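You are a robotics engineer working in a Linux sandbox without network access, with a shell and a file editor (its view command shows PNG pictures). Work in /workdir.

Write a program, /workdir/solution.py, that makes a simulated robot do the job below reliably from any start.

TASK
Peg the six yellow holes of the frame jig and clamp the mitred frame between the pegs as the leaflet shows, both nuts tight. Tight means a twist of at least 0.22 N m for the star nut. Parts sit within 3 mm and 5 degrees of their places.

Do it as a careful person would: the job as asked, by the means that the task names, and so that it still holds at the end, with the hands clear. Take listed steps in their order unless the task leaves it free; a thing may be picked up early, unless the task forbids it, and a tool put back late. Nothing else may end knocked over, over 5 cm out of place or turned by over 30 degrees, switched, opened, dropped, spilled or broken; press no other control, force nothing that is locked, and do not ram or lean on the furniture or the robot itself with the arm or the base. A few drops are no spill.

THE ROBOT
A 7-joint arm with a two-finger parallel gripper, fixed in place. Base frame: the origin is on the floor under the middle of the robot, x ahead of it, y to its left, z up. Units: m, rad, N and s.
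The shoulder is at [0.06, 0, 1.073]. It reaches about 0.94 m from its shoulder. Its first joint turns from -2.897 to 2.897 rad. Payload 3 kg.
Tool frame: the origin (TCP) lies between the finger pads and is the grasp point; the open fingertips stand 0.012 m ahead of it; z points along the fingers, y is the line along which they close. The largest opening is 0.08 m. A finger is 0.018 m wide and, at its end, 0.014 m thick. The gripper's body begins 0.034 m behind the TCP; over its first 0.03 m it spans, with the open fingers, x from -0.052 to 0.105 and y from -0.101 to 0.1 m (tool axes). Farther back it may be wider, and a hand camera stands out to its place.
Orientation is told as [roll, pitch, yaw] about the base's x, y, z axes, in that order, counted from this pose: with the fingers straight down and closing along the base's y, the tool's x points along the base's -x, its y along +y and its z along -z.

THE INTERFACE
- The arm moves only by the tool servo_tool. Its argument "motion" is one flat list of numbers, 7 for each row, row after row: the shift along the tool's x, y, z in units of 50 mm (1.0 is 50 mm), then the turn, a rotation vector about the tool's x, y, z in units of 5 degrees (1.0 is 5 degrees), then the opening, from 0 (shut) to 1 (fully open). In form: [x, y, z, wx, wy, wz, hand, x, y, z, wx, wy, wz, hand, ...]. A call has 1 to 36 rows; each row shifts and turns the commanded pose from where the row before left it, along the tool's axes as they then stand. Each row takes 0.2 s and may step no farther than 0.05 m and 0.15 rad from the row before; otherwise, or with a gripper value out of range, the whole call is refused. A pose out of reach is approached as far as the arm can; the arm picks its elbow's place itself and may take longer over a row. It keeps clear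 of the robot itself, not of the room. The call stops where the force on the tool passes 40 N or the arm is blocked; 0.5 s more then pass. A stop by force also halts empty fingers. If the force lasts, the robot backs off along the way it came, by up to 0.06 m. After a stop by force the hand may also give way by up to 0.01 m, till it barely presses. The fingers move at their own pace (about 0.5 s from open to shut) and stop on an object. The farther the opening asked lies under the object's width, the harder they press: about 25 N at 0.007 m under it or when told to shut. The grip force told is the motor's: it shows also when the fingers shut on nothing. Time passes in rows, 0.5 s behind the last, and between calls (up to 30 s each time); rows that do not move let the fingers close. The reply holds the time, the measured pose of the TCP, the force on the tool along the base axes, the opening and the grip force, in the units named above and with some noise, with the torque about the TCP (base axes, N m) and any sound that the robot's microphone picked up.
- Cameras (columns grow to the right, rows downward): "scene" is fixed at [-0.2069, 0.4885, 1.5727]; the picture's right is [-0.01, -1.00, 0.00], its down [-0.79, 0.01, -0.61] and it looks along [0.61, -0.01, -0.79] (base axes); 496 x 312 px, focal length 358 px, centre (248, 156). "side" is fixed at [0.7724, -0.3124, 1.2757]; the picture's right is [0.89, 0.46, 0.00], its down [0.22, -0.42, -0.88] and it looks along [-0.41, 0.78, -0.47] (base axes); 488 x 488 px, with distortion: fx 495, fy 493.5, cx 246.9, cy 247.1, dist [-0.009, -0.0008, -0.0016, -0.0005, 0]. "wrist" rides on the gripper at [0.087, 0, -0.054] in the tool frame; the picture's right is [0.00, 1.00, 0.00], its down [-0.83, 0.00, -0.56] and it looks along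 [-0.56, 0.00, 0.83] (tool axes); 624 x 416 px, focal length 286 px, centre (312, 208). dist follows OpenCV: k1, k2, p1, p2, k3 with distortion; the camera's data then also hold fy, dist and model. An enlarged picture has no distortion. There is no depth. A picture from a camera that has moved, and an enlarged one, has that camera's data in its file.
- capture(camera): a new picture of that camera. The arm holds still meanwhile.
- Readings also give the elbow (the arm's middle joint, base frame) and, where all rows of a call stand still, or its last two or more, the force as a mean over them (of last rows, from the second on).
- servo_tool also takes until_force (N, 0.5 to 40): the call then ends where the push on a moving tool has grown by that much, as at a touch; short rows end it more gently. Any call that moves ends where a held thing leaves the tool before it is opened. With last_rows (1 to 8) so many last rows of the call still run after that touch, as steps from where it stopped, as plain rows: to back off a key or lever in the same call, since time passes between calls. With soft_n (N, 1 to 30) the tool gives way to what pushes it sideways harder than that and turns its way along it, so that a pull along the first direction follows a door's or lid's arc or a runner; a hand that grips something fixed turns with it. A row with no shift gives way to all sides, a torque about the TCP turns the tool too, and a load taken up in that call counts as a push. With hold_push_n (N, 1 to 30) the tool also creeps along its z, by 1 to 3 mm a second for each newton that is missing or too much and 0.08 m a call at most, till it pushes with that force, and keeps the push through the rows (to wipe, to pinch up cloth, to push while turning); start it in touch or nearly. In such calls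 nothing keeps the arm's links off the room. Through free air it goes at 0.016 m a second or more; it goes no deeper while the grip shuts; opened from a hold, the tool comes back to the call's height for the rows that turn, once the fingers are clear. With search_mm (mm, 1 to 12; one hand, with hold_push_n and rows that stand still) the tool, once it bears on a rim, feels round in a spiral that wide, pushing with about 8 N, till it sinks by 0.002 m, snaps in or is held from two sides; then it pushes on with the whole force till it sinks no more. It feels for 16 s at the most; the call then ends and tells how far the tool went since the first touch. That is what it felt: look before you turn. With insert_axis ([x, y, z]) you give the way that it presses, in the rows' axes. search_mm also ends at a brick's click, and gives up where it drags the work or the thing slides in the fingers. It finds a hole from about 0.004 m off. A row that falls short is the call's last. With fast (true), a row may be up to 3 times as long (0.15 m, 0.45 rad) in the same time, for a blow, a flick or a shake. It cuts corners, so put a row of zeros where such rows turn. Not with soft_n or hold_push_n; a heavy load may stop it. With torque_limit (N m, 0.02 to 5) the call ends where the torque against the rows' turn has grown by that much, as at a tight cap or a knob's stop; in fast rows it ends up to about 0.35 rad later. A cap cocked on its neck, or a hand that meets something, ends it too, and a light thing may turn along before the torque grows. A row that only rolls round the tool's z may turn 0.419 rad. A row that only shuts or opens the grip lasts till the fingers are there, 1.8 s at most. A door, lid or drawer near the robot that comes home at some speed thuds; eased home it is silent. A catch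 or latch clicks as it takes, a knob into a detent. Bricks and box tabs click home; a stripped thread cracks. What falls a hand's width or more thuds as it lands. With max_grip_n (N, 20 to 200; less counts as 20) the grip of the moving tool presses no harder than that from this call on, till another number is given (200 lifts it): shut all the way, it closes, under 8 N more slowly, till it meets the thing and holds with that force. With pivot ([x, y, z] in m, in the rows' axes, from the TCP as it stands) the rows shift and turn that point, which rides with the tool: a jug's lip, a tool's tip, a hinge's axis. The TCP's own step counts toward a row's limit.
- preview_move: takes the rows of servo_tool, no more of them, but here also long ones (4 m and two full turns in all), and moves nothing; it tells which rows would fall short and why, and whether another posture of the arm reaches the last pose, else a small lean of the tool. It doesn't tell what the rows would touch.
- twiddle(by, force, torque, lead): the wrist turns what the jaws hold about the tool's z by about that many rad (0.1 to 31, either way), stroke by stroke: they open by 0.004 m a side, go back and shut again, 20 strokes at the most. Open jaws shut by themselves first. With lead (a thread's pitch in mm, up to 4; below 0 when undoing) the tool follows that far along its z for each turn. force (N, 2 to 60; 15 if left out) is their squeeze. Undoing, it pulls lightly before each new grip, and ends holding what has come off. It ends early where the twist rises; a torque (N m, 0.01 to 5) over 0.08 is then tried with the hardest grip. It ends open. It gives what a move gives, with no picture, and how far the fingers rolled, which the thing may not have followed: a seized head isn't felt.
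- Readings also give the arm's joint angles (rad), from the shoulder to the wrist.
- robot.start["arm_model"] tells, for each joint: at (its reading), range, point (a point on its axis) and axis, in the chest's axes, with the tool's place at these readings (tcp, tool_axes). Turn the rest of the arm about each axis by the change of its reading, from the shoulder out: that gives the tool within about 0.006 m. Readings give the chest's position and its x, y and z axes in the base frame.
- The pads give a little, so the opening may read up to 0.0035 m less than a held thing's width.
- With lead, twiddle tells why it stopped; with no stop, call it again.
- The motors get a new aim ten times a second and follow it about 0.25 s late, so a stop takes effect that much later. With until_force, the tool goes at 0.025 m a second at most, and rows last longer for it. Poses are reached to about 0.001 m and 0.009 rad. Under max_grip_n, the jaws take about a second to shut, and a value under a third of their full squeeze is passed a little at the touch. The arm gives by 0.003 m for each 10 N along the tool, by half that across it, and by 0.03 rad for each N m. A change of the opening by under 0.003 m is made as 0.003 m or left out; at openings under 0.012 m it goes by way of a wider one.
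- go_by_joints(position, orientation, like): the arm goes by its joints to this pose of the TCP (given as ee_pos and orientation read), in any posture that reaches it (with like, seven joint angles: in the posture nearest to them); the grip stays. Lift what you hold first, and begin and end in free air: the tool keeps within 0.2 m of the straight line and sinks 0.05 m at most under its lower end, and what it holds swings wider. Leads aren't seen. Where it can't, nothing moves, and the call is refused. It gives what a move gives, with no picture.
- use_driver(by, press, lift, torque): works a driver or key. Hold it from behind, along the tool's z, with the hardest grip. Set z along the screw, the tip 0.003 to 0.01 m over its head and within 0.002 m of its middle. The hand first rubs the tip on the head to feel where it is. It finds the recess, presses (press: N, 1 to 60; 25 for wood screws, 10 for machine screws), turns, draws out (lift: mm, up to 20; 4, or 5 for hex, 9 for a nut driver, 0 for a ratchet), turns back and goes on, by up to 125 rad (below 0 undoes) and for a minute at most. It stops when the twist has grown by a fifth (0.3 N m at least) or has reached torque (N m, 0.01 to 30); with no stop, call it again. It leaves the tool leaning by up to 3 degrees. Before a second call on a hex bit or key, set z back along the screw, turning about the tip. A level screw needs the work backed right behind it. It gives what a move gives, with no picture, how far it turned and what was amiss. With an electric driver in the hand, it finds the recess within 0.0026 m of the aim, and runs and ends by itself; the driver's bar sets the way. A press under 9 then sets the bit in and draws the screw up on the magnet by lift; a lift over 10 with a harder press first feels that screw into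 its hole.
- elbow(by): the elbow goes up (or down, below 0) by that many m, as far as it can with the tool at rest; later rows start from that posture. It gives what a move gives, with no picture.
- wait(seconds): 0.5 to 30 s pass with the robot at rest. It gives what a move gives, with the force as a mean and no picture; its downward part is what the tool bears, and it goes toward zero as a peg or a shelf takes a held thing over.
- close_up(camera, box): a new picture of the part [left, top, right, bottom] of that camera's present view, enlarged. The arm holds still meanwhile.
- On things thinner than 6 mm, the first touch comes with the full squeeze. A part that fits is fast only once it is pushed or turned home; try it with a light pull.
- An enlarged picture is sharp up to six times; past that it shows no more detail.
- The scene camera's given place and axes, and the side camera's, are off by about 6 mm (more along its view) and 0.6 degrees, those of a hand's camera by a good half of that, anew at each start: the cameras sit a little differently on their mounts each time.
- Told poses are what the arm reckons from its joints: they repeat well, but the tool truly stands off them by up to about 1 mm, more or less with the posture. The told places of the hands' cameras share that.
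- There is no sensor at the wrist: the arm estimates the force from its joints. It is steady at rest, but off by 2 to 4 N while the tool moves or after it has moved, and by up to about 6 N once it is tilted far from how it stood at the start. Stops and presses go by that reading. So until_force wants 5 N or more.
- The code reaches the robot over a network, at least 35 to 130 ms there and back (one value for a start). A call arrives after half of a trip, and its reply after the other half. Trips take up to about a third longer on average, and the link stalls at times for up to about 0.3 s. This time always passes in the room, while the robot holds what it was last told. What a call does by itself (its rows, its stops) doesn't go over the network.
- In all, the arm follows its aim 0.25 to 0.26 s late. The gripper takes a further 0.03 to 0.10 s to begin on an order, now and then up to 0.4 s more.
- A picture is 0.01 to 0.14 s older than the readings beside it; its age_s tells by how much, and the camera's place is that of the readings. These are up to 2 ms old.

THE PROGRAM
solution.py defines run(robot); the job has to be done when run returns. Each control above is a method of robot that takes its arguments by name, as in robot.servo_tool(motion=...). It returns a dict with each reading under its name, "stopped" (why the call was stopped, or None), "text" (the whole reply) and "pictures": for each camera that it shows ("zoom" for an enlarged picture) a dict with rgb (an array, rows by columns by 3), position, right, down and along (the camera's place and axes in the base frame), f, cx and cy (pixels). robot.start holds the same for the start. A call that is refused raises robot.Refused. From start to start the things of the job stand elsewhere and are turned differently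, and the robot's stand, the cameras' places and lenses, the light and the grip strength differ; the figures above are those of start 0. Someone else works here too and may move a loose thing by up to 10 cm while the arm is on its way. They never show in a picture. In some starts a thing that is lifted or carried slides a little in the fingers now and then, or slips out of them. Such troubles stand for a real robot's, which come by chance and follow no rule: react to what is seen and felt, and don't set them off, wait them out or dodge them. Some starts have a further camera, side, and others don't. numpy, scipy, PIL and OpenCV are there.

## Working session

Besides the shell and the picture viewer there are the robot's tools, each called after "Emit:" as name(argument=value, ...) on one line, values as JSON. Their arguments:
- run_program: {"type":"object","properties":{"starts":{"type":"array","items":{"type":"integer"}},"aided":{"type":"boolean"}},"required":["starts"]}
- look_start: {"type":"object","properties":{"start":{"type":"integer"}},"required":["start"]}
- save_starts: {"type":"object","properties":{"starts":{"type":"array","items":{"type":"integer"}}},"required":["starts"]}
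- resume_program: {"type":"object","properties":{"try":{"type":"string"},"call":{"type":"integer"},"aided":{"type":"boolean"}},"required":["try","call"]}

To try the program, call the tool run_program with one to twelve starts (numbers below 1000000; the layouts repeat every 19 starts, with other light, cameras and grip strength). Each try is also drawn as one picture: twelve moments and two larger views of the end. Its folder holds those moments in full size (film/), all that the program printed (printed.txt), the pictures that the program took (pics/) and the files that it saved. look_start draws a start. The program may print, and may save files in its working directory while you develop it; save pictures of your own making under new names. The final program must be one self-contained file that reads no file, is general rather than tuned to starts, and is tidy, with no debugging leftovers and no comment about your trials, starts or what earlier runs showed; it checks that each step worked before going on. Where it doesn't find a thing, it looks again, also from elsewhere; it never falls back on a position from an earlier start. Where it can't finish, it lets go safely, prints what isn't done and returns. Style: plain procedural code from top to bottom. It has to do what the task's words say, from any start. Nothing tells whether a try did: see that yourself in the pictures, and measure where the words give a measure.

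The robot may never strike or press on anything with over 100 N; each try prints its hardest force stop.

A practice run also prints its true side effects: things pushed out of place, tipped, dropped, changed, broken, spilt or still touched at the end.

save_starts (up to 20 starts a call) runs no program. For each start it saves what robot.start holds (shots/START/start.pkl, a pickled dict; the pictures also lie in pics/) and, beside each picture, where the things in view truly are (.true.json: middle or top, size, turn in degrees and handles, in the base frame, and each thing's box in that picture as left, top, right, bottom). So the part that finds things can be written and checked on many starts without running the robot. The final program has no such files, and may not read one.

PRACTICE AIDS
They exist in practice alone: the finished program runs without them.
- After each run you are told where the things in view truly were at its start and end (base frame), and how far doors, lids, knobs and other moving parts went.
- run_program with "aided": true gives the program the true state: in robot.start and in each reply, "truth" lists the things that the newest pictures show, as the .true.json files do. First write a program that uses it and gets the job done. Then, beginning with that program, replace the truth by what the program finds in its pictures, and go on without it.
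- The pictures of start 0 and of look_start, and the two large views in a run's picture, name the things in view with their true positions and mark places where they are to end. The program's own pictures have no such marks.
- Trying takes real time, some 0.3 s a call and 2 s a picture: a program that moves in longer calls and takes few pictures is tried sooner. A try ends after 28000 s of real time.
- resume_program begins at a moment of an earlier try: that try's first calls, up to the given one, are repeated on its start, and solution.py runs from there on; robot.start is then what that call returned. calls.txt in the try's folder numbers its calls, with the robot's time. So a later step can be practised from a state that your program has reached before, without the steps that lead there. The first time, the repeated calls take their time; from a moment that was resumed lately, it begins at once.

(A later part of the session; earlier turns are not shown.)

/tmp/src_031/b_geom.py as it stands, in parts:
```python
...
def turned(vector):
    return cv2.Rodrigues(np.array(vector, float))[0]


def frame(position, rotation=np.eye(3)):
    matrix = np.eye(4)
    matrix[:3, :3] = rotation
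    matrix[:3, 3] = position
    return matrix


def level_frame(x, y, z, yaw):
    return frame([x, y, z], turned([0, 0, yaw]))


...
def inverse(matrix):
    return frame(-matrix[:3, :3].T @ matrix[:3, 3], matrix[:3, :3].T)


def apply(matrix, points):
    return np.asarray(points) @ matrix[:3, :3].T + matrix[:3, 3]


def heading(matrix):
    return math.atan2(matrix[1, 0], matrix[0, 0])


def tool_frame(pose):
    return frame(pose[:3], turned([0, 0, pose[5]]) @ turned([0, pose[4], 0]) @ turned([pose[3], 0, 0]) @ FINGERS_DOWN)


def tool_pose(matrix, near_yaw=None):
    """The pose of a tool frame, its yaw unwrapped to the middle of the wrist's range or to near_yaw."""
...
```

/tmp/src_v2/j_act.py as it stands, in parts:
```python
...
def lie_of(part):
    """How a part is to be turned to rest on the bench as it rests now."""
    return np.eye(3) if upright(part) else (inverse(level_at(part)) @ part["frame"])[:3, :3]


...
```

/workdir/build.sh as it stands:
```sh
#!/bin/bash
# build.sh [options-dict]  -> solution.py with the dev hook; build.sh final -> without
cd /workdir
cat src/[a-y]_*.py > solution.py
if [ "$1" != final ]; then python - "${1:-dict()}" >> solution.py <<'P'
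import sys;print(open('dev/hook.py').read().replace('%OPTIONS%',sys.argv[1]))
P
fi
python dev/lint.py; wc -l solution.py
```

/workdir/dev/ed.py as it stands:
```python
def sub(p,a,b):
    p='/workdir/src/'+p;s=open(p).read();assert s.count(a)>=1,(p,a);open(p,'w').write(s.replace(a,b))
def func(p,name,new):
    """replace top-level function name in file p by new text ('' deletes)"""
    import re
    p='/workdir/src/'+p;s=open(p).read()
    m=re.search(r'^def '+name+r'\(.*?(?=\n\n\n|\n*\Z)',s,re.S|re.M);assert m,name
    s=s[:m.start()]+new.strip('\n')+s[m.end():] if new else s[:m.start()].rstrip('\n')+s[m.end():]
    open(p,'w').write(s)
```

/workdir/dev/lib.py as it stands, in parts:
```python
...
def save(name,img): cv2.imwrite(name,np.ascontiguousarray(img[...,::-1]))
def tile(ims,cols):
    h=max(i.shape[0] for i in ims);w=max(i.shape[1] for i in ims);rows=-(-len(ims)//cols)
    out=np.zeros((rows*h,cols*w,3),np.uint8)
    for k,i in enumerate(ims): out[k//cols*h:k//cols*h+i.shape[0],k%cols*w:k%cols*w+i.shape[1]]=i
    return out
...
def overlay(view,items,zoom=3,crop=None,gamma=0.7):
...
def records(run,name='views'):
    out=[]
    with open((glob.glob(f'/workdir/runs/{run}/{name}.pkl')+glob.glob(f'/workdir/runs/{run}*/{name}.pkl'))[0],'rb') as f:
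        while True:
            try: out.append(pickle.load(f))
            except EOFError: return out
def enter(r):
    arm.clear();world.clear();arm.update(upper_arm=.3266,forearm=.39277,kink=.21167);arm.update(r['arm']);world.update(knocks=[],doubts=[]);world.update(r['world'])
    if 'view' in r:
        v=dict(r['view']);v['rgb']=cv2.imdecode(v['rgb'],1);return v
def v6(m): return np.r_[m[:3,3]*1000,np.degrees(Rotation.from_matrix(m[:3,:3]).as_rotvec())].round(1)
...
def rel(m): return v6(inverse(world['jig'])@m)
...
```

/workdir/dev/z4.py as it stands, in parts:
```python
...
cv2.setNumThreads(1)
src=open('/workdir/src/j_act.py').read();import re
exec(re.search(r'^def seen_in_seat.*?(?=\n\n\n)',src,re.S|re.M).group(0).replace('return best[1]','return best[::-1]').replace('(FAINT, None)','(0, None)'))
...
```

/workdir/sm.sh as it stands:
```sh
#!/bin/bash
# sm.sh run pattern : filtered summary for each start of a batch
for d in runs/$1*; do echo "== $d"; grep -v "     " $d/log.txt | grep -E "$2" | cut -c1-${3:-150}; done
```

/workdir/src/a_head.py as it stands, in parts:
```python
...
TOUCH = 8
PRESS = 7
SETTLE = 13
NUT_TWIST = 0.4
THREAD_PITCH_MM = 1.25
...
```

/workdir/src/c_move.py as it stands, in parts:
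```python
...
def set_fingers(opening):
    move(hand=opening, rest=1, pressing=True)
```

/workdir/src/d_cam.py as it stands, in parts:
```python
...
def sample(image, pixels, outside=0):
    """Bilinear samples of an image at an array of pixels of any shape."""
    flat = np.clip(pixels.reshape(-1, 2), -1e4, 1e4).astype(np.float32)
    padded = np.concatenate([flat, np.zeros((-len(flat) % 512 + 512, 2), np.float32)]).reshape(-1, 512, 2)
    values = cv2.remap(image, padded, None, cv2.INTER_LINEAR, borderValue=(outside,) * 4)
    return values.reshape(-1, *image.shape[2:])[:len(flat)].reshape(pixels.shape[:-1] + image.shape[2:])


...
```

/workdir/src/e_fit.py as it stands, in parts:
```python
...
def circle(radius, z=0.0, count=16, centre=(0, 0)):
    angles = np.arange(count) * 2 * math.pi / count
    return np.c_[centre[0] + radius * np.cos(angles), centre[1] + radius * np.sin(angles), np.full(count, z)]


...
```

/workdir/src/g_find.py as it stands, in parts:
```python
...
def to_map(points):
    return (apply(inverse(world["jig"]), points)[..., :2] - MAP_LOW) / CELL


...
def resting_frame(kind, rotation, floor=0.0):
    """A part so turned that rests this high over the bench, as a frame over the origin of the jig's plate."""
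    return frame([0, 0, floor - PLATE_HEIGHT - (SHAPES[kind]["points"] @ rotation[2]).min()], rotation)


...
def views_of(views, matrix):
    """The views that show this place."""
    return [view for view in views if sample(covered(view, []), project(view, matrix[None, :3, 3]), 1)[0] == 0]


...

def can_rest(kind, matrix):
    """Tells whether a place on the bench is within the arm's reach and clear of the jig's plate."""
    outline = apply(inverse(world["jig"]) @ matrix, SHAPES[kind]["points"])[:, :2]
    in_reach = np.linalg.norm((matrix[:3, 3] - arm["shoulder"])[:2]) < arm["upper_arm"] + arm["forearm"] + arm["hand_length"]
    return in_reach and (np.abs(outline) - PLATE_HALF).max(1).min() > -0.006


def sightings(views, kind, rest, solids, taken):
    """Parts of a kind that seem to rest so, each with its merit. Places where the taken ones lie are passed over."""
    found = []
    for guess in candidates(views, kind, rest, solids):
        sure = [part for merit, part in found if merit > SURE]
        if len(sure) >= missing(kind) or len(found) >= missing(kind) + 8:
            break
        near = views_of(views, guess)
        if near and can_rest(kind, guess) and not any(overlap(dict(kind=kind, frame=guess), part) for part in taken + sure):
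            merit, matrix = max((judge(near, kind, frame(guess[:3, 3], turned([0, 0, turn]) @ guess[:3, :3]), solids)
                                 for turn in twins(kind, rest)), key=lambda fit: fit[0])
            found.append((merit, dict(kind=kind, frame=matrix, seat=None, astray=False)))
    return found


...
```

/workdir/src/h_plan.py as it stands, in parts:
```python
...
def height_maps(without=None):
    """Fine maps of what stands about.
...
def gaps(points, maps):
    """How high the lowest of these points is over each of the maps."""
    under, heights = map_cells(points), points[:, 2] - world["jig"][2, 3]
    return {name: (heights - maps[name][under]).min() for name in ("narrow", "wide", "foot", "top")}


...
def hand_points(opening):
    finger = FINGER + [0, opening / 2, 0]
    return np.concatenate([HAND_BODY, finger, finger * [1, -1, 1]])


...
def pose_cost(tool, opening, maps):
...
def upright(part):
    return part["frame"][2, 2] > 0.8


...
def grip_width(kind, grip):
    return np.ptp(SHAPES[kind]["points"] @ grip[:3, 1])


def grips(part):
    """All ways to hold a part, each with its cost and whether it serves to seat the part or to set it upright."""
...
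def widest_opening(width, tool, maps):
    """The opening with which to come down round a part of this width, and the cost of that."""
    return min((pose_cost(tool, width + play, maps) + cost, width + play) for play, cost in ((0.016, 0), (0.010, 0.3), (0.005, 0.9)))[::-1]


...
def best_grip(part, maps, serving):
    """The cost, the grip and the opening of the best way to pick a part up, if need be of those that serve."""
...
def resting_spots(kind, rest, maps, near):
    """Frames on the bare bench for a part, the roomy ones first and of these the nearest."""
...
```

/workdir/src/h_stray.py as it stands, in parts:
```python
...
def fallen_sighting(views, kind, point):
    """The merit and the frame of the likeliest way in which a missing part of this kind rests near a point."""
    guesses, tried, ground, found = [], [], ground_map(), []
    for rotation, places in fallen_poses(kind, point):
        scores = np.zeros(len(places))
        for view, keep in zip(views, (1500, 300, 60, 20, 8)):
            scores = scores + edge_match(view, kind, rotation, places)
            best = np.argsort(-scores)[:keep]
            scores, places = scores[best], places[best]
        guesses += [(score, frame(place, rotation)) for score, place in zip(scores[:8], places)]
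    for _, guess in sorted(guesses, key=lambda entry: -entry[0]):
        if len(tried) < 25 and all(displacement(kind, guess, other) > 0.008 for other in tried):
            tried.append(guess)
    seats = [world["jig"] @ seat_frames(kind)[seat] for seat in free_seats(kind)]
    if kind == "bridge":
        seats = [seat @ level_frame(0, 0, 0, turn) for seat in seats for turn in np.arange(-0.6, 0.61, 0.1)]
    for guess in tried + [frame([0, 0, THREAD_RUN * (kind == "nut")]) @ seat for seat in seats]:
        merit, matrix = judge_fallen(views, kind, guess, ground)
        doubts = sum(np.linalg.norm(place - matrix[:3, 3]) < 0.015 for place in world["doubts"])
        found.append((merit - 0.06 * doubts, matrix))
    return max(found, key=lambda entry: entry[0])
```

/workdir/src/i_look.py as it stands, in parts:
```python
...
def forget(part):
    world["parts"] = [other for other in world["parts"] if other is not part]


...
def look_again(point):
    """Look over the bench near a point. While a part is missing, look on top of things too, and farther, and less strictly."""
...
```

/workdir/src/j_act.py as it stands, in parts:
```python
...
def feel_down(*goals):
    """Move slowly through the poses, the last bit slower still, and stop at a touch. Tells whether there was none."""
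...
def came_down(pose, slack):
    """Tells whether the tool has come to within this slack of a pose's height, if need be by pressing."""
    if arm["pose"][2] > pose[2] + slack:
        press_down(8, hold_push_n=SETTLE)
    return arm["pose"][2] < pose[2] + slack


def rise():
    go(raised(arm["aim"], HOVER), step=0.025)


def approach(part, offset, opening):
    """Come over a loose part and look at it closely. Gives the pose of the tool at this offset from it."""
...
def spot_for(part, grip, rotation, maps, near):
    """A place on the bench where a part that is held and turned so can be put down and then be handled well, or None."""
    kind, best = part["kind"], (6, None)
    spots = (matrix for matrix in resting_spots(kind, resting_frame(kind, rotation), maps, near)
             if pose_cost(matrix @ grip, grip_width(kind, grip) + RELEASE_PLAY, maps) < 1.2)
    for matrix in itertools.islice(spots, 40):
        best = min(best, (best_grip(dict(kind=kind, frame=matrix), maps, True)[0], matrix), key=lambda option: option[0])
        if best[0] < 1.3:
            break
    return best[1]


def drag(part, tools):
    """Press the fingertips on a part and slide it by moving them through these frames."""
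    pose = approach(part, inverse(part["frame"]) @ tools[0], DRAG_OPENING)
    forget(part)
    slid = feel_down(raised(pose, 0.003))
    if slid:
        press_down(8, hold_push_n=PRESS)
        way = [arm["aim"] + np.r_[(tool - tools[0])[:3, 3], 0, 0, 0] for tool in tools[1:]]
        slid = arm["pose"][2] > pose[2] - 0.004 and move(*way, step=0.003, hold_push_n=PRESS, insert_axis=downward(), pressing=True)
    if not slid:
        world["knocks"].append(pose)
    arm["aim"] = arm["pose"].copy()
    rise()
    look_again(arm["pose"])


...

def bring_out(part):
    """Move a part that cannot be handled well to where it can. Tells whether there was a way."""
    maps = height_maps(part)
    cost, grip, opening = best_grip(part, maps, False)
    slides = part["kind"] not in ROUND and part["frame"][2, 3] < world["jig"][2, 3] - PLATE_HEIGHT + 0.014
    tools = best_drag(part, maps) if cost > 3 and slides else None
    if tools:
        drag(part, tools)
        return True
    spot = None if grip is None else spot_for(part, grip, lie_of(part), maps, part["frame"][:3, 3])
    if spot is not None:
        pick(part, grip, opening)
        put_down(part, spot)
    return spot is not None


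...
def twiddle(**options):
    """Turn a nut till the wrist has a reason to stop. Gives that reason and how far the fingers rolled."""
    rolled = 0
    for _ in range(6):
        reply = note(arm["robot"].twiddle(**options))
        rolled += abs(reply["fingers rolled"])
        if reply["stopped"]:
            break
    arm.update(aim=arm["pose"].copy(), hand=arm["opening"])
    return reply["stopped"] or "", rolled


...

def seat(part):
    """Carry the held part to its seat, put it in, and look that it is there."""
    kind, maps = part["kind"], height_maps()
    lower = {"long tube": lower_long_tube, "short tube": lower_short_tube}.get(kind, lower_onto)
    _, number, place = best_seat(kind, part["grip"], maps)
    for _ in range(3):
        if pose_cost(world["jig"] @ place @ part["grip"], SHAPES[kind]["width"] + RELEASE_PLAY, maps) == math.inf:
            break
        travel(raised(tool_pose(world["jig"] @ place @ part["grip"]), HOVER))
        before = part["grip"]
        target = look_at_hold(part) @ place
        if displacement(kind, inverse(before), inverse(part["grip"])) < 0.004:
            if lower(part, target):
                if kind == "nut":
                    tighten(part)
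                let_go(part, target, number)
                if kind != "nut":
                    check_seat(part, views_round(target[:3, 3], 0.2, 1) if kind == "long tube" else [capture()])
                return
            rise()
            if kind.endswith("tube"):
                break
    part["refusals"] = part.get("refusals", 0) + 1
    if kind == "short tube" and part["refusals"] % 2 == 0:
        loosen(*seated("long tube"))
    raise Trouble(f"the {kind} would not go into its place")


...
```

Emit:
resume_program(try="036_start44", call=161)

```text
start 44: the program ran to its end; ended at 707 s after 140 calls; force stops 3, the hardest at 40 N; side effects: layup tube2 is still touched; picture: runs/047_start44/film.png
truly, at the start (base frame, m): locating peg middle [0.191, 0.453, 0.772], turned -45.0 degrees; locating peg middle [0.225, 0.486, 0.772], turned -45.0 degrees; locating peg middle [0.259, 0.52, 0.772], turned -45.0 degrees; locating peg middle [0.293, 0.554, 0.772], turned -45.0 degrees; locating peg middle [0.327, 0.588, 0.772], turned -45.0 degrees; locating peg middle [0.361, 0.622, 0.772], turned -45.0 degrees; long mitred tube middle [0.304, 0.651, 0.75], turned 43.0 degrees; long mitred tube middle [0.277, 0.708, 0.75], turned 42.0 degrees; short mitred tube middle [0.28, 0.333, 0.75], turned -39.0 degrees; short mitred tube middle [0.127, 0.562, 0.75], turned 59.0 degrees; clamp bridge middle [0.734, 0.281, 0.748], turned -123.0 degrees; clamp bridge middle [0.382, 0.242, 0.748], turned 79.0 degrees; star nut middle [0.586, 0.286, 0.751], turned -36.0 degrees; star nut middle [0.632, 0.213, 0.751], turned -32.0 degrees; grill rod middle [0.088, 0.619, 0.76], turned 45.0 degrees; grill rod middle [0.06, 0.647, 0.76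], turned 45.0 degrees
truly, at the end (base frame, m): locating peg middle [0.481, 0.325, 0.788], turned -45.0 degrees; locating peg middle [0.41, 0.325, 0.788], turned -44.0 degrees; locating peg middle [0.375, 0.502, 0.788], turned -45.0 degrees; locating peg middle [0.516, 0.432, 0.788], turned -45.0 degrees; locating peg middle [0.339, 0.396, 0.788], turned -45.0 degrees; locating peg middle [0.446, 0.502, 0.788], turned -45.0 degrees; long mitred tube middle [0.39, 0.378, 0.79], turned -45.0 degrees; long mitred tube middle [0.465, 0.451, 0.79], turned 135.0 degrees; short mitred tube middle [0.286, 0.334, 0.75], turned -39.0 degrees; short mitred tube middle [0.482, 0.359, 0.79], turned 45.0 degrees; clamp bridge middle [0.734, 0.281, 0.748], turned -123.0 degrees; clamp bridge middle [0.382, 0.242, 0.748], turned 79.0 degrees; star nut middle [0.586, 0.286, 0.751], turned -36.0 degrees; star nut middle [0.632, 0.213, 0.751], turned -32.0 degrees; grill rod middle [0.088, 0.619, 0.76], turned 45.0 degrees; grill rod middle [0.06, 0.647, 0.76], turned 45.0 degrees
3mm hold14 0 ['14.4', '13.8', '13.1', '13.4', '15.6', '14.1', '13.3', '15.6', '12.8', '13.8', '15.3', '14.5', '12.6', '13.3']
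1.5mm hold14 0 ['13.6', '16.6', '13.7', '16.1', '13.9', '15.9', '16.0', '13.6', '13.7', '13.3', '11.6', '15.3', '15.2', '13.6']
3mm hold10 1 ['6.9', '8.8', '10.4', '9.4', '10.6', '10.4', '8.1', '10.7', '7.8', '10.5', 'row 8: 2.4', '11.0', '10.2', '11.3']
1.5mm hold10 2 ['10.3', '11.3', '11.6', '11.0', '11.5', '8.8', '8.1', '9.5', '9.3', '12.7', 'row 8: 1.5', '11.4', 'row 15:1.0', '8.2']
1.1mm hold7 0 ['8.2', '8.5', '8.3', '7.8', '9.1', '7.0', '10.4', '7.2', '7.4', '6.9', '6.6', '7.2', '8.3', '6.9']
```

```bash
cd /workdir; cat > /tmp/e.py <<'E'
exec(open('dev/ed.py').read())
sub('a_head.py','PRESS = 7\nSETTLE = 13\n','PRESS = 14\n')
sub('j_act.py','hold_push_n=SETTLE','hold_push_n=PRESS')
E
python /tmp/e.py; awk '{n=substr($1,2)+0; if(n>=229&&n<=250)print}' runs/036_start45/log.txt | sed -e "s/J \[[^]]*\]//" | cut -c1-250; echo; grep -v "     " runs/036_start42/log.txt | grep -B12 -A22 "TROUBLE" | grep -v CONFIRM | cut -c1-190
```

```text
[229 t358]     servo 3  [0.7337, 0.2544, 0.8063] [0.002, 0.002, -0.501] F [1.3, -0.3, -0.9] T [0.05, 0.13, 0.07] o 0.0331   
[230 t359]     servo 9  [0.4348, 0.4075, 0.8833] [-0.003, 0.0, -0.262] F [0.4, 0.4, -1.2] T [0.01, 0.15, -0.01] o 0.0331   
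[231 t361] HOLD nut (-0.8 0.1 -0.4 0 0.2 0) fits 1 0.83 0.83 jig (0.2 0.1 -0.4 -0.1 0 0) part (-41 -0.2 97.2 -0.1 0.1 30) 
[232 t361]     servo 1  [0.4354, 0.4069, 0.8676] [-0.003, 0.0, -0.262] F [0.4, -0.1, -0.7] T [0.04, 0.08, -0.02] o 0.0331   
[233 t362]     servo 8 {'until_force': 8} [0.4361, 0.4064, 0.8408] [-0.005, 0.0, -0.262] F [-0.6, -1.4, 2.9] T [0.05, 0.08, -0.03] o 0.0329   
[234 t364]     twidd 0 {'by': 31, 'lead': 1.25, 'torque': 0.4} [0.4361, 0.4062, 0.8382] [-0.005, 0.009, -1.482] F [0.8, 0.1, -0.5] T [0.06, 0.07, -0.04] o 0.0511  {'fingers rolled': 16.93, 'strokes': 6} 
[235 t428]     twidd 0 {'by': 31, 'lead': 1.25, 'torque': 0.4} [0.4353, 0.4069, 0.8361] [0.012, 0.012, -1.49] F [-0.2, 0.4, 1.3] T [-0.08, 0.06, 0.04] o 0.0511  {'fingers rolled': 15.708, 'strokes': 6} 
[236 t492]     twidd 0 {'by': 31, 'lead': 1.25, 'torque': 0.4} [0.4355, 0.406, 0.8351] [0.007, 0.004, -1.068] F [-1.1, -1.4, 0.2] T [0.15, 0.23, 0.02] o 0.0324  {'stopped': 'the force on the tool passed its limit at 40 N (the readings are from after 
[236 t521] TWIDDLE ('the force on the tool passed its limit at 40 N (the readings are from after the stop); the commanded pose is now the measured one', 38.241) 0.0324
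[237 t521]     twidd 0 {'by': -31, 'lead': -1.25, 'torque': 0.8} [0.4355, 0.4059, 0.8375] [-0.007, 0.002, -1.923] F [1.4, -0.9, 0.5] T [0.18, 0.18, -0.1] o 0.0492  {'fingers rolled': -17.977, 'strokes': 6} 
[238 t589]     twidd 0 {'by': -31, 'lead': -1.25, 'torque': 0.8} [0.4356, 0.4066, 0.8394] [0.009, -0.007, -1.567] F [0.4, -0.2, 0.3] T [0.04, 0.08, -0.1] o 0.0502  {'fingers rolled': -12.915, 'strokes': 5} 
[239 t651]     twidd 0 {'by': -31, 'lead': -1.25, 'torque': 0.8} [0.4352, 0.4066, 0.8452] [0.01, 0.0, -1.571] F [1.5, 0.7, 0.0] T [-0.14, 0.23, -0.07] o 0.0322  {'stopped': 'it has come off its thread and is still held', 'fingers rolled': -9.425, 'st
[239 t698] TWIDDLE ('it has come off its thread and is still held', 40.317) 0.0322
[240 t698]     servo 3  [0.4356, 0.4063, 0.896] [0.01, 0.0, -1.573] F [1.2, -0.7, -1.0] T [0.12, 0.17, -0.15] o 0.0319   
[240 t699] TROUBLE the nut did not take the thread
[240 t699] PUT nut (-50 -150 -29 0 0 45)
[241 t699]     elbow 0 {'by': 0.2} [0.4355, 0.4067, 0.8961] [0.01, 0.002, -1.571] F [-0.1, 0.6, -0.6] T [0.04, 0.08, -0.15] o 0.0319  {'out of reach, approached as far as the arm can': 'row 1'} 
[242 t701]     servo 36  [0.3257, 0.3109, 0.8421] [0.002, -0.003, 0.131] F [0.6, 0.3, -1.0] T [-0.01, 0.13, -0.02] o 0.0319   
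[243 t709]     servo 4  [0.3224, 0.3081, 0.8076] [0.001, -0.003, 0.005] F [0.5, 0.8, -0.5] T [-0.2, -0.02, -0.04] o 0.0319   
[244 t710] HOLD nut (1 0.2 -0.6 0 -0.1 0) fits 51 0.47 0.49 jig (0 -0.5 0.2 0 0.1 0) part (-49.1 -148.4 20.2 0.1 -0.2 45.4) 
[245 t710]     servo 1  [0.3216, 0.3076, 0.7983] [0.002, -0.004, -0.003] F [1.3, -1.3, 0.3] T [0.05, 0.15, -0.1] o 0.0319   
[246 t712]     servo 11 {'until_force': 8} [0.3219, 0.3077, 0.7575] [0.002, -0.002, -0.003] F [0.4, 0.6, 1.1] T [-0.15, 0.08, -0.09] o 0.0319   
[247 t715]     servo 1  [0.3217, 0.3076, 0.7567] [0.002, -0.002, -0.003] F [0.2, 1.0, -0.6] T [-0.14, 0.06, -0.09] o 0.037   
[248 t716]     servo 3  [0.322, 0.307, 0.8076] [0.003, -0.004, -0.003] F [1.8, -0.6, -0.5] T [0.0, 0.18, 0.06] o 0.037   
[248 t717] LOOK AGAIN
[249 t717]     servo 8  [0.4297, 0.3985, 0.9616] [0.002, 0.349, 0.824] F [-0.1, -0.3, -2.1] T [0.1, 0.19, -0.18] o 0.0797   

[85 t120] PICK peg (-194.8 -91.9 -8.3 0 0 0) grip (0 0 13 0 0 135) 0.041
[93 t131] HOLD peg (0.5 0.9 -0.1 0 0 0) fits 1 0.94 0.94 jig (-0.4 0.4 -0.3 0 0.1 0) part (50.8 -74.1 58.5 0.1 0 0.1) 
[98 t137] CHECK peg 5 True (0.2 0.3 0.1 0 0 0) [np.float64(0.94), np.float64(0.89)] 
[98 t137] NEXT long tube real 173
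[98 t137] NEXT long tube real 173
[98 t137] PICK long tube (-306.5 31.9 -29.7 0 0 -77.1) grip (4 0 7 10.8 0 179.7) 0.03600000000000002
[106 t151] HOLD long tube (4.5 0.8 -4.7 0 3.7 -0.7) fits 104 0.49 0.95 jig (-0.8 0.2 -0.6 0 0 -0.1) part (5.3 -50.4 56.1 0 3.5 -0.8) 
[108 t154] HOLD long tube (-0.4 -0.1 0.1 0 0 0.1) fits 4 0.89 0.89 jig (-1 0 -0.7 0 0 -0.1) part (0.3 -51.2 60.8 0 0.2 0.3) 
[115 t164] CHECK long tube 0 False (-2.9 0.2 -0.2 0 0 0.4) [np.float64(0.21), np.float64(0.19)] 
[121 t172] CHECK long tube 0 False (-3 0.1 -0.3 0 0 0.4) [np.float64(0.22), np.float64(0.14)] 
[121 t172] TROUBLE the long tube is not in its place
[121 t172] LOOK AGAIN
[127 t182] REVIEW missing [] 0.4s
[127 t182] NEXT long tube real 232
[127 t182] PICK long tube (-4 -51.9 9 0 0 0.4) grip (0 0 7 0 0 0) 0.036000000000000004
[134 t193] PUT long tube (225 125 -30 0 0 135)
[136 t198] HOLD long tube (0.4 0 0 0 0 0) fits 4 0.89 1.0 jig (0 0 0 0 0 0) part (223.9 125.2 19.5 -0.2 -0.2 134.9) 
[140 t204] NEXT long tube real 259
[140 t204] NEXT long tube real 259
[140 t204] PICK long tube (225 125 -30 0 0 135) grip (0 0 7 0 0 0) 0.036000000000000004
[148 t215] HOLD long tube (-0.1 0 0 0 0 0.1) fits 4 0.9 0.94 jig (-0.3 0.4 -0.3 -0.1 0 0) part (0.3 51.4 60.8 0.1 -0.1 179.8) 
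[155 t226] CHECK long tube 1 True (-1.9 -0.2 -0.1 0 0 0) [np.float64(0.84), np.float64(1.0)] 
[155 t226] NEXT long tube real 288
[155 t226] STROKE long tube (-44 184.7 -30.4 0 0 179.8) (-44 184.7 -6.3 -118.3 -117.8 -17.9) (-124.1 155 -6.3 -118.3 -117.8 -17.9)
[162 t248] LOOK AGAIN
[169 t262] FOUND long tube (-105.4 185.1 -30.4 0 0 -179.5) 1.0 
```

```bash
cd /workdir; cat > /tmp/e.py <<'E'
exec(open('dev/ed.py').read())
sub('j_act.py','''        if reply["stopped"]:
            break
    arm.update''','''        if reply["stopped"] and "force" not in reply["stopped"]:
            break
    arm.update''')
E
python /tmp/e.py; grep -v "     " runs/035_start23/log.txt | grep -E "TROUBLE|FOUND|DROPPED|FALLEN" | tail -28 | head -12 | cut -c1-170;  grep -v "     " runs/035_start12/log.txt | grep -E "TROUBLE|FOUND|DROPPED|FALLEN|CONFIRM short|PICK" | tail -64 | head -26 | cut -c1-170; grep -v "     " runs/035_start1/log.txt | grep -E -A8 "DROPPED nut" | grep -v CONFIRM | cut -c1-170 | head -20
```

```text
[130 t223] FOUND long tube (-102.1 175.5 -30.3 0 0 -180) 1.0 true [-0.2  0.1  0.6] tilt 0
[145 t251] FOUND long tube (-131.3 156.3 -30.3 0 0 -179.8) 1.0 true [0.  0.1 0.7] tilt 0
[154 t272] DROPPED long tube (-7.1 58 90.7 -179.9 0.3 -0.5)
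[155 t273] TROUBLE the long tube slipped out of the fingers
[171 t306] FALLEN long tube 5 0.79 (-28 72.9 41.8 0 0 -179.6) 1.0 true [-0.1 -0.9  2.5] tilt 0 13s
[284 t508] DROPPED bridge (56.2 -22 90.1 127.7 -126.8 0.3)
[285 t509] TROUBLE the bridge slipped out of the fingers
[301 t539] FALLEN bridge 5 0.91 (74.8 -35.6 26.9 -0.1 0.1 92.4) 1.0 true [ 0.8 -0.5  1.4] tilt 0 15s
[348 t626] DROPPED nut (-31.8 2.7 102.8 47.9 -173.4 -0.1)
[349 t627] TROUBLE the nut slipped out of the fingers
[355 t636] FOUND nut (-18.1 134.9 -24.5 1.6 -126.6 -126.6) 0.0 true [ 0.1 -0.8  1.8] tilt 90
[415 t960] TROUBLE there is no room to set a nut upright
[293 t516] FOUND short tube (237.5 -224.1 -30 0 0 180) 1.0 true [  3.3 292.7  42.4] tilt 148
[299 t530] PICK short tube (237.5 -224.1 -30 0 0 180) grip (24 0 9 0 0 180) 0.03600000000000001
[301 t534] CONFIRM short tube 1 False (0 0 0 0 0 0) 0.42 [0.6 1. ]
[307 t542] CONFIRM short tube 3 False (0 0 0 0 0 0) 0.0 [0.22 3.  ]
[307 t542] TROUBLE the short tube is not where it was
[323 t573] FALLEN short tube 5 0.65 (350.3 -103.3 -24.7 -69.3 -69.2 69.1) 0.0 true [-161.9  286.9   37.1] tilt 148 9s
[353 t638] FALLEN short tube 5 0.56 (32.1 -18.1 5.3 0 0.1 -17.8) 1.0 true [3.  1.7 7.1] tilt 148 17s
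[372 t677] FOUND short tube (240.1 -224.1 -30 0 0 -180) 1.0 true [  1.5 294.5  42.4] tilt 148
[378 t691] PICK short tube (240.1 -224.1 -30 0 0 -180) grip (24 0 9 0 0 180) 0.03600000000000001
[380 t694] CONFIRM short tube 1 False (0 0 0 0 0 0) 0.42 [0.6 1. ]
[386 t703] CONFIRM short tube 3 False (0 0 0 0 0 0) 0.0 [0.26 3.  ]
[386 t703] TROUBLE the short tube is not where it was
[402 t734] FALLEN short tube 5 0.67 (350.2 -103.6 -24.8 -69.8 -68.8 69.4) 0.0 true [-161.6  287.    37.2] tilt 148 8s
[432 t796] FALLEN short tube 5 0.55 (31.7 -17.8 3.7 0 0 -17.8) 1.0 true [3.1 1.2 8.7] tilt 148 16s
[452 t834] FOUND short tube (273.7 -224.2 -30 0 0 180) 1.0 true [-22.2 318.2  42.4] tilt 148
[458 t848] PICK short tube (273.7 -224.2 -30 0 0 180) grip (24 0 9 0 0 180) 0.03600000000000001
[460 t852] CONFIRM short tube 1 False (0 0 0 0 0 0) 0.43 [0.58 1.  ]
[466 t860] CONFIRM short tube 3 False (0 0 0 0 0 0) 0.0 [0.26 3.  ]
[466 t860] TROUBLE the short tube is not where it was
[482 t891] FALLEN short tube 5 0.72 (349.9 -104.8 -24.8 -72.3 -66.3 69.7) 0.0 true [-160.5  287.7   37.2] tilt 148 6s
[513 t952] FALLEN short tube 5 0.56 (32.2 -18.1 4.6 0 0.1 -17.8) 1.0 true [3.  1.8 7.8] tilt 148 14s
[532 t987] FOUND short tube (286.4 -224 -30 -90 0 0) -0.0 true [-31.4 327.1  42.4] tilt 148
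[538 t1001] PICK short tube (286.4 -224 -30 -90 0 0) grip (-36 -9 0 90 0 0) 0.036000000000000004
[540 t1006] CONFIRM short tube 1 False (0 0 0 0 0 0) 0.48 [0.67 1.  ]
[546 t1015] CONFIRM short tube 3 False (0 0 0 0 0 0) 0.0 [0.23 3.  ]
[546 t1015] TROUBLE the short tube is not where it was
[469 t974] DROPPED nut (76.7 -21.4 101.2 174.3 -44.7 -0.6)
[470 t975] TROUBLE the nut slipped out of the fingers
[470 t975] LOOK AGAIN
[476 t984] REVIEW missing ['nut'] 2.8s
[486 t1006] FALLEN nut 5 0.47 (-19.5 75.6 18.8 88.5 96.6 -54.7) -0.52 true [-68.2 -40.1  27.7] tilt 0 5s
[506 t1039] REVIEW missing ['nut'] 3.7s
[516 t1063] FALLEN nut 5 0.46 (-12.8 50.8 32 86.3 76.9 -54.9) -0.32 true [-55.5 -17.8  14.4] tilt 0 6s
[537 t1094] REVIEW missing ['nut'] 5.0s
[547 t1119] FALLEN nut 5 0.51 (-136.9 3.7 -22.9 -14.8 89.8 -1.3) -0.02 true [ 65.6 -72.3  69.3] tilt 0 5s
```

```bash
cd /workdir; cat > dev/a5.py <<'E'
exec(open('dev/lib.py').read())
S=min(records(sys.argv[1],'states'),key=lambda s:abs(s['n']-int(sys.argv[2])));enter(S)
for part in [p for p in world['parts'] if p['kind']=='nut' and p['seat'] is None and not upright(p)]:
    maps=height_maps(part);cost,grip,opening=best_grip(part,maps,True);print(rel(part['frame']),cost,v6(grip),tool_pose(part['frame']@grip).round(3))
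    tilt = math.acos(np.clip(part["frame"][2, 2], -1, 1))
    pitch = max(LOWEST_PITCH, tool_pose(part["frame"] @ grip)[4] - tilt)
    rotation = (tool_frame([0, 0, 0, 0, pitch, 0]) @ inverse(grip))[:3, :3];print(pitch,rotation.round(2))
    sp=resting_spots('nut', resting_frame('nut', rotation), maps, part['frame'][:3,3]);print(len(sp))
    for m in sp[:8]: print(rel(m@grip),pose_cost(m@grip,grip_width('nut',grip)+RELEASE_PLAY,maps),gaps(apply(m@grip,hand_points(0.04)),maps))
    for g,c,s in grips(part):
        if s: print(v6(g),c,widest_opening(grip_width('nut',g),part['frame']@g,maps))
E
python dev/a5.py 035_start23 415 2>&1 | sed 's/np.float..//g' | cut -c1-200
```

```text
[-100.   150.   -24.5   69.3  -69.3  -69.3] 1.4000208644540777 [ -0.    2.3   5.  101.4 101.4 -41.1] [ 0.494  0.559  0.758 -0.     0.8    2.357]
-0.42 [[ 0.   -0.94  0.34]
 [ 1.    0.   -0.  ]
 [-0.    0.34  0.94]]
2194
[-100.   149.5  -20.7 -114.   114.    24.3] inf {'narrow': (-0.06408958247170449), 'wide': (-0.06408958247170449), 'foot': (0.004629560397469978), 'top': (0.004629560397469978)}
[-100.5  150.   -20.7   -0.   155.9   -0. ] 0.8999999999999999 {'narrow': (0.004629560397469978), 'wide': (-0.014687172307229046), 'foot': (0.004629560397469978), 'top': (0.004629560397469978)}
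[-100.3  149.7  -20.7  -60.2  145.3   12.8] inf {'narrow': (-0.03472633914156242), 'wide': (-0.03472633914156242), 'foot': (-0.01868717296288014), 'top': (-0.030687173067188267)}
[ -99.7  149.7  -20.7 -154.9   64.1   33. ] inf {'narrow': (-0.06715203931794167), 'wide': (-0.06715203931794167), 'foot': (0.004629560397469978), 'top': (0.004629560397469978)}
[ -99.5  150.   -20.7 -176.     0.    37.5] inf {'narrow': (-0.027828859248963944), 'wide': (-0.032551659951642), 'foot': (0.004629560397469978), 'top': (0.004629560397469978)}
[-100.5  175.   -20.7   -0.   155.9   -0. ] inf {'narrow': (-0.01426147551341339), 'wide': (-0.024261473427250824), 'foot': (0.004629560397469978), 'top': (0.004629560397469978)}
[-100.3  174.7  -20.7  -60.2  145.3   12.8] inf {'narrow': (-0.032551659951642), 'wide': (-0.032551659951642), 'foot': (0.004629560397469978), 'top': (0.004629560397469978)}
[-100.   174.5  -20.7 -114.   114.    24.3] inf {'narrow': (-0.04418604359934042), 'wide': (-0.05039504839346409), 'foot': (0.004629560397469978), 'top': (0.004629560397469978)}
[ -0.    2.3   5.  101.4 101.4 -41.1] 0.3999999999999999 ((0.04399999999999999), (1.0))
[ -0.    2.    5.  105.1 105.1 -36.6] 0.19999999999999996 ((0.04399999999999999), (1.6079231570607466))
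```

```bash
cd /workdir; cat >> dev/a5.py <<'E'
    spots=[m for m in sp[:1500] if pose_cost(m@grip,grip_width('nut',grip)+RELEASE_PLAY,maps)<1.2];print(len(spots))
    for m in spots[:80:6]:
        up=level_frame(*m[:2,3],world['jig'][2,3]-0.029,heading(m))
        print(rel(m)[:2],round(best_grip(dict(kind='nut',frame=m),maps,True)[0],2),round(best_grip(dict(kind='nut',frame=up),maps,True)[0],2),round(best_grip(dict(kind='nut',frame=up),maps,False)[0],2))
    print([(p['kind'],p['seat'],rel(p['frame'])[:3]) for p in world['parts'] if p['kind'] in('nut','bridge')])
E
python dev/a5.py 035_start23 415 2>&1 | sed 's/np.float..//g' | cut -c1-300 | tail -16
```

```text
310
[-100.  150.] inf 0.06 0.05
[-175.  175.] inf 0.02 0.01
[-225.  175.] inf 0.02 0.01
[-250.  200.] inf 0.32 0.15
[-275.  125.] inf 0.02 0.01
[-275.  100.] inf 0.02 0.01
[-275.  200.] inf inf 0.15
[-275.   50.] inf 0.02 0.0
[-300.  200.] inf inf 0.45
[-325.  150.] inf 0.03 0.02
[-275.    0.] inf 0.02 0.01
[-325.   75.] inf 0.02 0.01
[-275.  -25.] inf 0.02 0.0
[-350.  175.] inf inf 0.46
[('bridge', 0, array([-40. ,  -0. ,  28.4])), ('nut', 0, array([-40.1,   0.1,  47.5])), ('bridge', 1, array([40.2,  0.1, 27.4])), ('nut', None, array([-100. ,  150. ,  -24.5]))]
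```

```bash
cd /workdir; cat > dev/a6.py <<'E'
exec(open('dev/lib.py').read())
S=records('035_start12','states')[-1];enter(S)
b=world['bench'];x=int((0.24-MAP_LOW[0])/CELL);print('edge y',MAP_LOW[1]+CELL*b[:,x].argmax())
print(sample(world['clutter'],to_map(apply(world['jig'],[[.35,-.103+d,0] for d in np.arange(-.06,.061,.015)]))))
R=[r for r in records('035_start12') if 288<=r['n']<=307];V=[enter(r) for r in R];m=world['jig']@level_frame(.2375,-.224,-.03,math.pi)
V=[v for v in V if views_of([v],m)][:4]
save('/tmp/a.png',tile([overlay(v,[('short tube',m)],1) for v in V],2))
E
python dev/a6.py
```

```text
edge y -0.22
[0.045 0.06  0.06  0.06  0.06  0.05  0.055 0.05  0.06 ]
```

View /tmp/a.png

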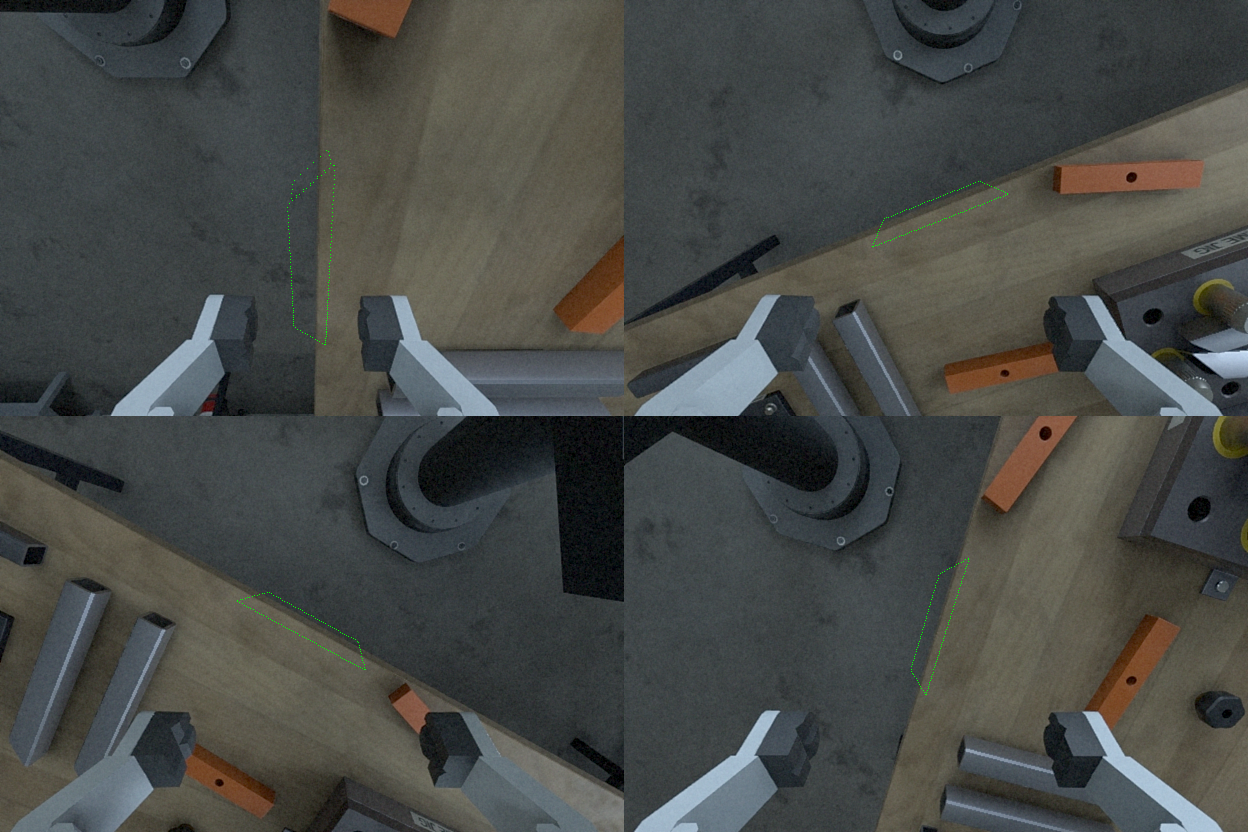

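```bash
cd /workdir; cat > /tmp/e.py <<'E'
exec(open('dev/ed.py').read())
func('g_find.py','can_rest','''def can_rest(kind, matrix):
    """Tells whether a part can rest here: on the bench, within the arm's reach and clear of the jig's plate."""
    outline = apply(inverse(world["jig"]) @ matrix, SHAPES[kind]["points"])[:, :2]
    in_reach = np.linalg.norm((matrix[:3, 3] - arm["shoulder"])[:2]) < arm["upper_arm"] + arm["forearm"] + arm["hand_length"]
    on_bench = "bench" not in world or sample(world["bench"], to_map(matrix[:3, 3] + circle(0.004))).all()
    return in_reach and on_bench and (np.abs(outline) - PLATE_HALF).max(1).min() > -0.006


def distrust(matrix):
    """What a sighting loses in merit because earlier ones at its place came to nothing."""
    return 0.06 * sum(np.linalg.norm(place - matrix[:3, 3]) < 0.015 for place in world["doubts"])
''')
sub('g_find.py','found.append((merit, dict(kind=kind, frame=matrix, seat=None, astray=False)))','found.append((merit - distrust(matrix), dict(kind=kind, frame=matrix, seat=None, astray=False)))')
sub('h_stray.py','''        doubts = sum(np.linalg.norm(place - matrix[:3, 3]) < 0.015 for place in world["doubts"])
        found.append((merit - 0.06 * doubts, matrix))
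''','''        in_clutter = np.mean(sample(world["clutter"], to_map(apply(matrix, SHAPES[kind]["points"]))) > 0.015)
        found.append((merit - distrust(matrix) - 0.25 * in_clutter, matrix))
''')
sub('j_act.py','''        best = min(best, (best_grip(dict(kind=kind, frame=matrix), maps, True)[0], matrix), key=lambda option: option[0])
''','''        settled = dict(kind=kind, frame=frame(matrix[:3, 3]) if kind in ROUND and matrix[2, 2] > 0.8 else matrix)
        best = min(best, (best_grip(settled, maps, True)[0], matrix), key=lambda option: option[0])
''')
sub('j_act.py','''def bring_out(part):''','''def swivel(part, maps):
    """Turn a fallen round part on the spot, by closing the fingers on it askew. Tells whether there was room."""
    options = []
    for turn in (0.35, -0.35, 0.65, -0.65):
        matrix = frame(part["frame"][:3, 3], turned([0, 0, turn]) @ part["frame"][:3, :3])
        cost, grip, _ = best_grip(dict(part, frame=matrix), maps, False)
        if grip is not None:
            askew = inverse(part["frame"]) @ matrix @ grip
            width = 2 * np.abs(apply(inverse(askew), SHAPES[part["kind"]]["points"])[:, 1]).max()
            opening, extra = widest_opening(width, matrix @ grip, maps)
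            options.append((cost + extra + abs(turn), askew, min(opening, FULL_OPENING)))
    cost, askew, opening = min(options, key=lambda option: option[0], default=(math.inf, None, None))
    if cost == math.inf:
        return False
    pose = approach(part, askew, opening)
    forget(part)
    if feel_down(pose):
        set_fingers(0)
        set_fingers(arm["opening"] + RELEASE_PLAY)
    else:
        world["knocks"].append(pose)
    rise()
    look_again(pose)
    return True


def bring_out(part):''')
sub('j_act.py','''    spot = None if grip is None else spot_for(part, grip, lie_of(part), maps, part["frame"][:3, 3])
''','''    if grip is None:
        return part["kind"] in ROUND and not upright(part) and swivel(part, maps)
    spot = spot_for(part, grip, lie_of(part), maps, part["frame"][:3, 3])
''')
E
python /tmp/e.py; echo "_wrap('swivel', None, lambda r, c, t, p, m: _log('SWIVEL', r))" >> dev/hook.py; ./build.sh "dict(resume=('036_start43',720),stop='long tube',patience=8)"
```

```text
shadows jig_from_rings {'misses'}
shadows trace {'pick'}
shadows best_seat {'seat'}
shadows rolling_frames {'footing'}
shadows fallen_sighting {'seat'}
shadows right_the_arm {'swivel'}
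shadows let_go {'seat'}
2126 solution.py
```

Emit:
resume_program(try="036_start43", call=720)

```text
start 43: the program ran to its end; ended at 1446 s after 52 calls; force stops 0; side effects: none; picture: runs/048_start43/film.png
truly, at the start (base frame, m): locating peg middle [0.297, 0.488, 0.772], turned -45.0 degrees; locating peg middle [0.331, 0.522, 0.772], turned -45.0 degrees; locating peg middle [0.365, 0.556, 0.772], turned -45.0 degrees; locating peg middle [0.399, 0.59, 0.772], turned -45.0 degrees; locating peg middle [0.433, 0.624, 0.772], turned -45.0 degrees; locating peg middle [0.467, 0.658, 0.772], turned -45.0 degrees; long mitred tube middle [0.46, 0.742, 0.75], turned 45.0 degrees; long mitred tube middle [0.392, 0.749, 0.75], turned 56.0 degrees; short mitred tube middle [0.263, 0.53, 0.75], turned 49.0 degrees; short mitred tube middle [0.226, 0.582, 0.75], turned 34.0 degrees; clamp bridge middle [0.504, 0.253, 0.748], turned 50.0 degrees; clamp bridge middle [0.79, 0.399, 0.748], turned -52.0 degrees; star nut middle [0.672, 0.318, 0.751], turned -42.0 degrees; star nut middle [0.764, 0.264, 0.751], turned 29.0 degrees
truly, at the end (base frame, m): locating peg middle [0.623, 0.467, 0.788], turned -58.0 degrees; locating peg middle [0.551, 0.537, 0.788], turned 131.0 degrees; locating peg middle [0.516, 0.361, 0.788], turned -152.0 degrees; locating peg middle [0.446, 0.431, 0.788], turned -44.0 degrees; locating peg middle [0.587, 0.361, 0.788], turned -45.0 degrees; locating peg middle [0.481, 0.538, 0.788], turned -51.0 degrees; long mitred tube middle [0.46, 0.742, 0.75], turned 45.0 degrees; long mitred tube middle [0.392, 0.749, 0.75], turned 56.0 degrees; short mitred tube middle [0.263, 0.53, 0.75], turned 49.0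 degrees; short mitred tube middle [0.279, 0.594, 0.75], turned 32.0 degrees; clamp bridge middle [0.504, 0.253, 0.748], turned 50.0 degrees; clamp bridge middle [0.79, 0.399, 0.748], turned -52.0 degrees; star nut middle [0.672, 0.318, 0.751], turned -42.0 degrees; star nut middle [0.764, 0.264, 0.751], turned 29.0 degrees; pointed upright middle [0.73, 0.15, 0.752], turned -45.0 degrees; pointed upright middle [0.773, 0.108, 0.752], turned -45.0 degrees
truly, parts that move: left fixture clamp lever turns from 0 (shut) to 98 (open) degrees: 98 at the start, 98 to 98 on the way, 98 at the end
```

```bash
cd /workdir; ./sm.sh 048 "SWIVEL|PICK|PUT|FOUND|CHECK|TROUBLE|HOLD" 150
```

```text
== runs/048_start43
[740 t1379] FOUND peg (-11.7 184.6 -27.8 68.5 69.8 -68.5) -0.0 
[740 t1379] SWIVEL True
[740 t1379] PICK peg (-11.7 184.6 -27.8 68.5 69.8 -68.5) grip (-5.1 0 13 0 -67.1 0) 0.041
[747 t1400] PUT peg (200 -75 -27.5 0 90 0)
[751 t1412] HOLD peg (0.3 0.5 -0.1 -0.1 -0.7 0) fits 1 0.97 0.97 jig (0.1 0.2 -0.1 0 0 0) part (199.6 -75.2 22 -0.1 89.2 0.3) 
[755 t1417] PICK peg (200 -75 -27.5 0 90 0) grip (-5 0 13 0 -38.4 0) 0.040999999999999995
[764 t1433] HOLD peg (2.5 0.5 -3.5 0 -3.9 0) fits 51 0.4 0.97 jig (0.6 0 0.3 0.3 0.2 0) part (47.6 -73.6 54.9 5 -1 149.7) 
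[766 t1435] HOLD peg (0 -0.3 0 -0.1 0.3 0) fits 1 0.95 0.95 jig (0.4 0.3 0.3 0.3 0.2 0) part (49.4 -74.8 58.5 -0.9 0.2 150.2) 
[772 t1446] CHECK peg 5 True (-1 -0.4 -0.1 0 0 0) [np.float64(0.95), np.float64(0.93)] 
```

```bash
cd /workdir; cat > /tmp/e.py <<'E'
exec(open('dev/ed.py').read())
import re
def within(file,name,pairs):
    s=open('src/'+file).read();a=s.index(f'def {name}(');m=re.search(r'\n\n\n',s[a:]);b=a+m.start() if m else len(s)
    t=s[a:b]
    for x,y in pairs:
        assert re.search(x,t),(name,x);t=re.sub(x,y,t)
    open('src/'+file,'w').write(s[:a]+t+s[b:])
within('d_cam.py','jig_from_rings',[(r'\bmisses\b','apart')])
within('e_fit.py','trace',[(r'\bpick\b','peak')])
within('h_plan.py','rolling_frames',[(r'\bfooting\b','borne')])
within('i_look.py','right_the_arm',[(r'\bswivel\b','lean')])
sub('j_act.py','def seat(part):','def put_in(part):')
sub('j_act.py','        seat(part)\n','        put_in(part)\n')
E
python /tmp/e.py; ./build.sh "dict()"
```

```text
2126 solution.py
```

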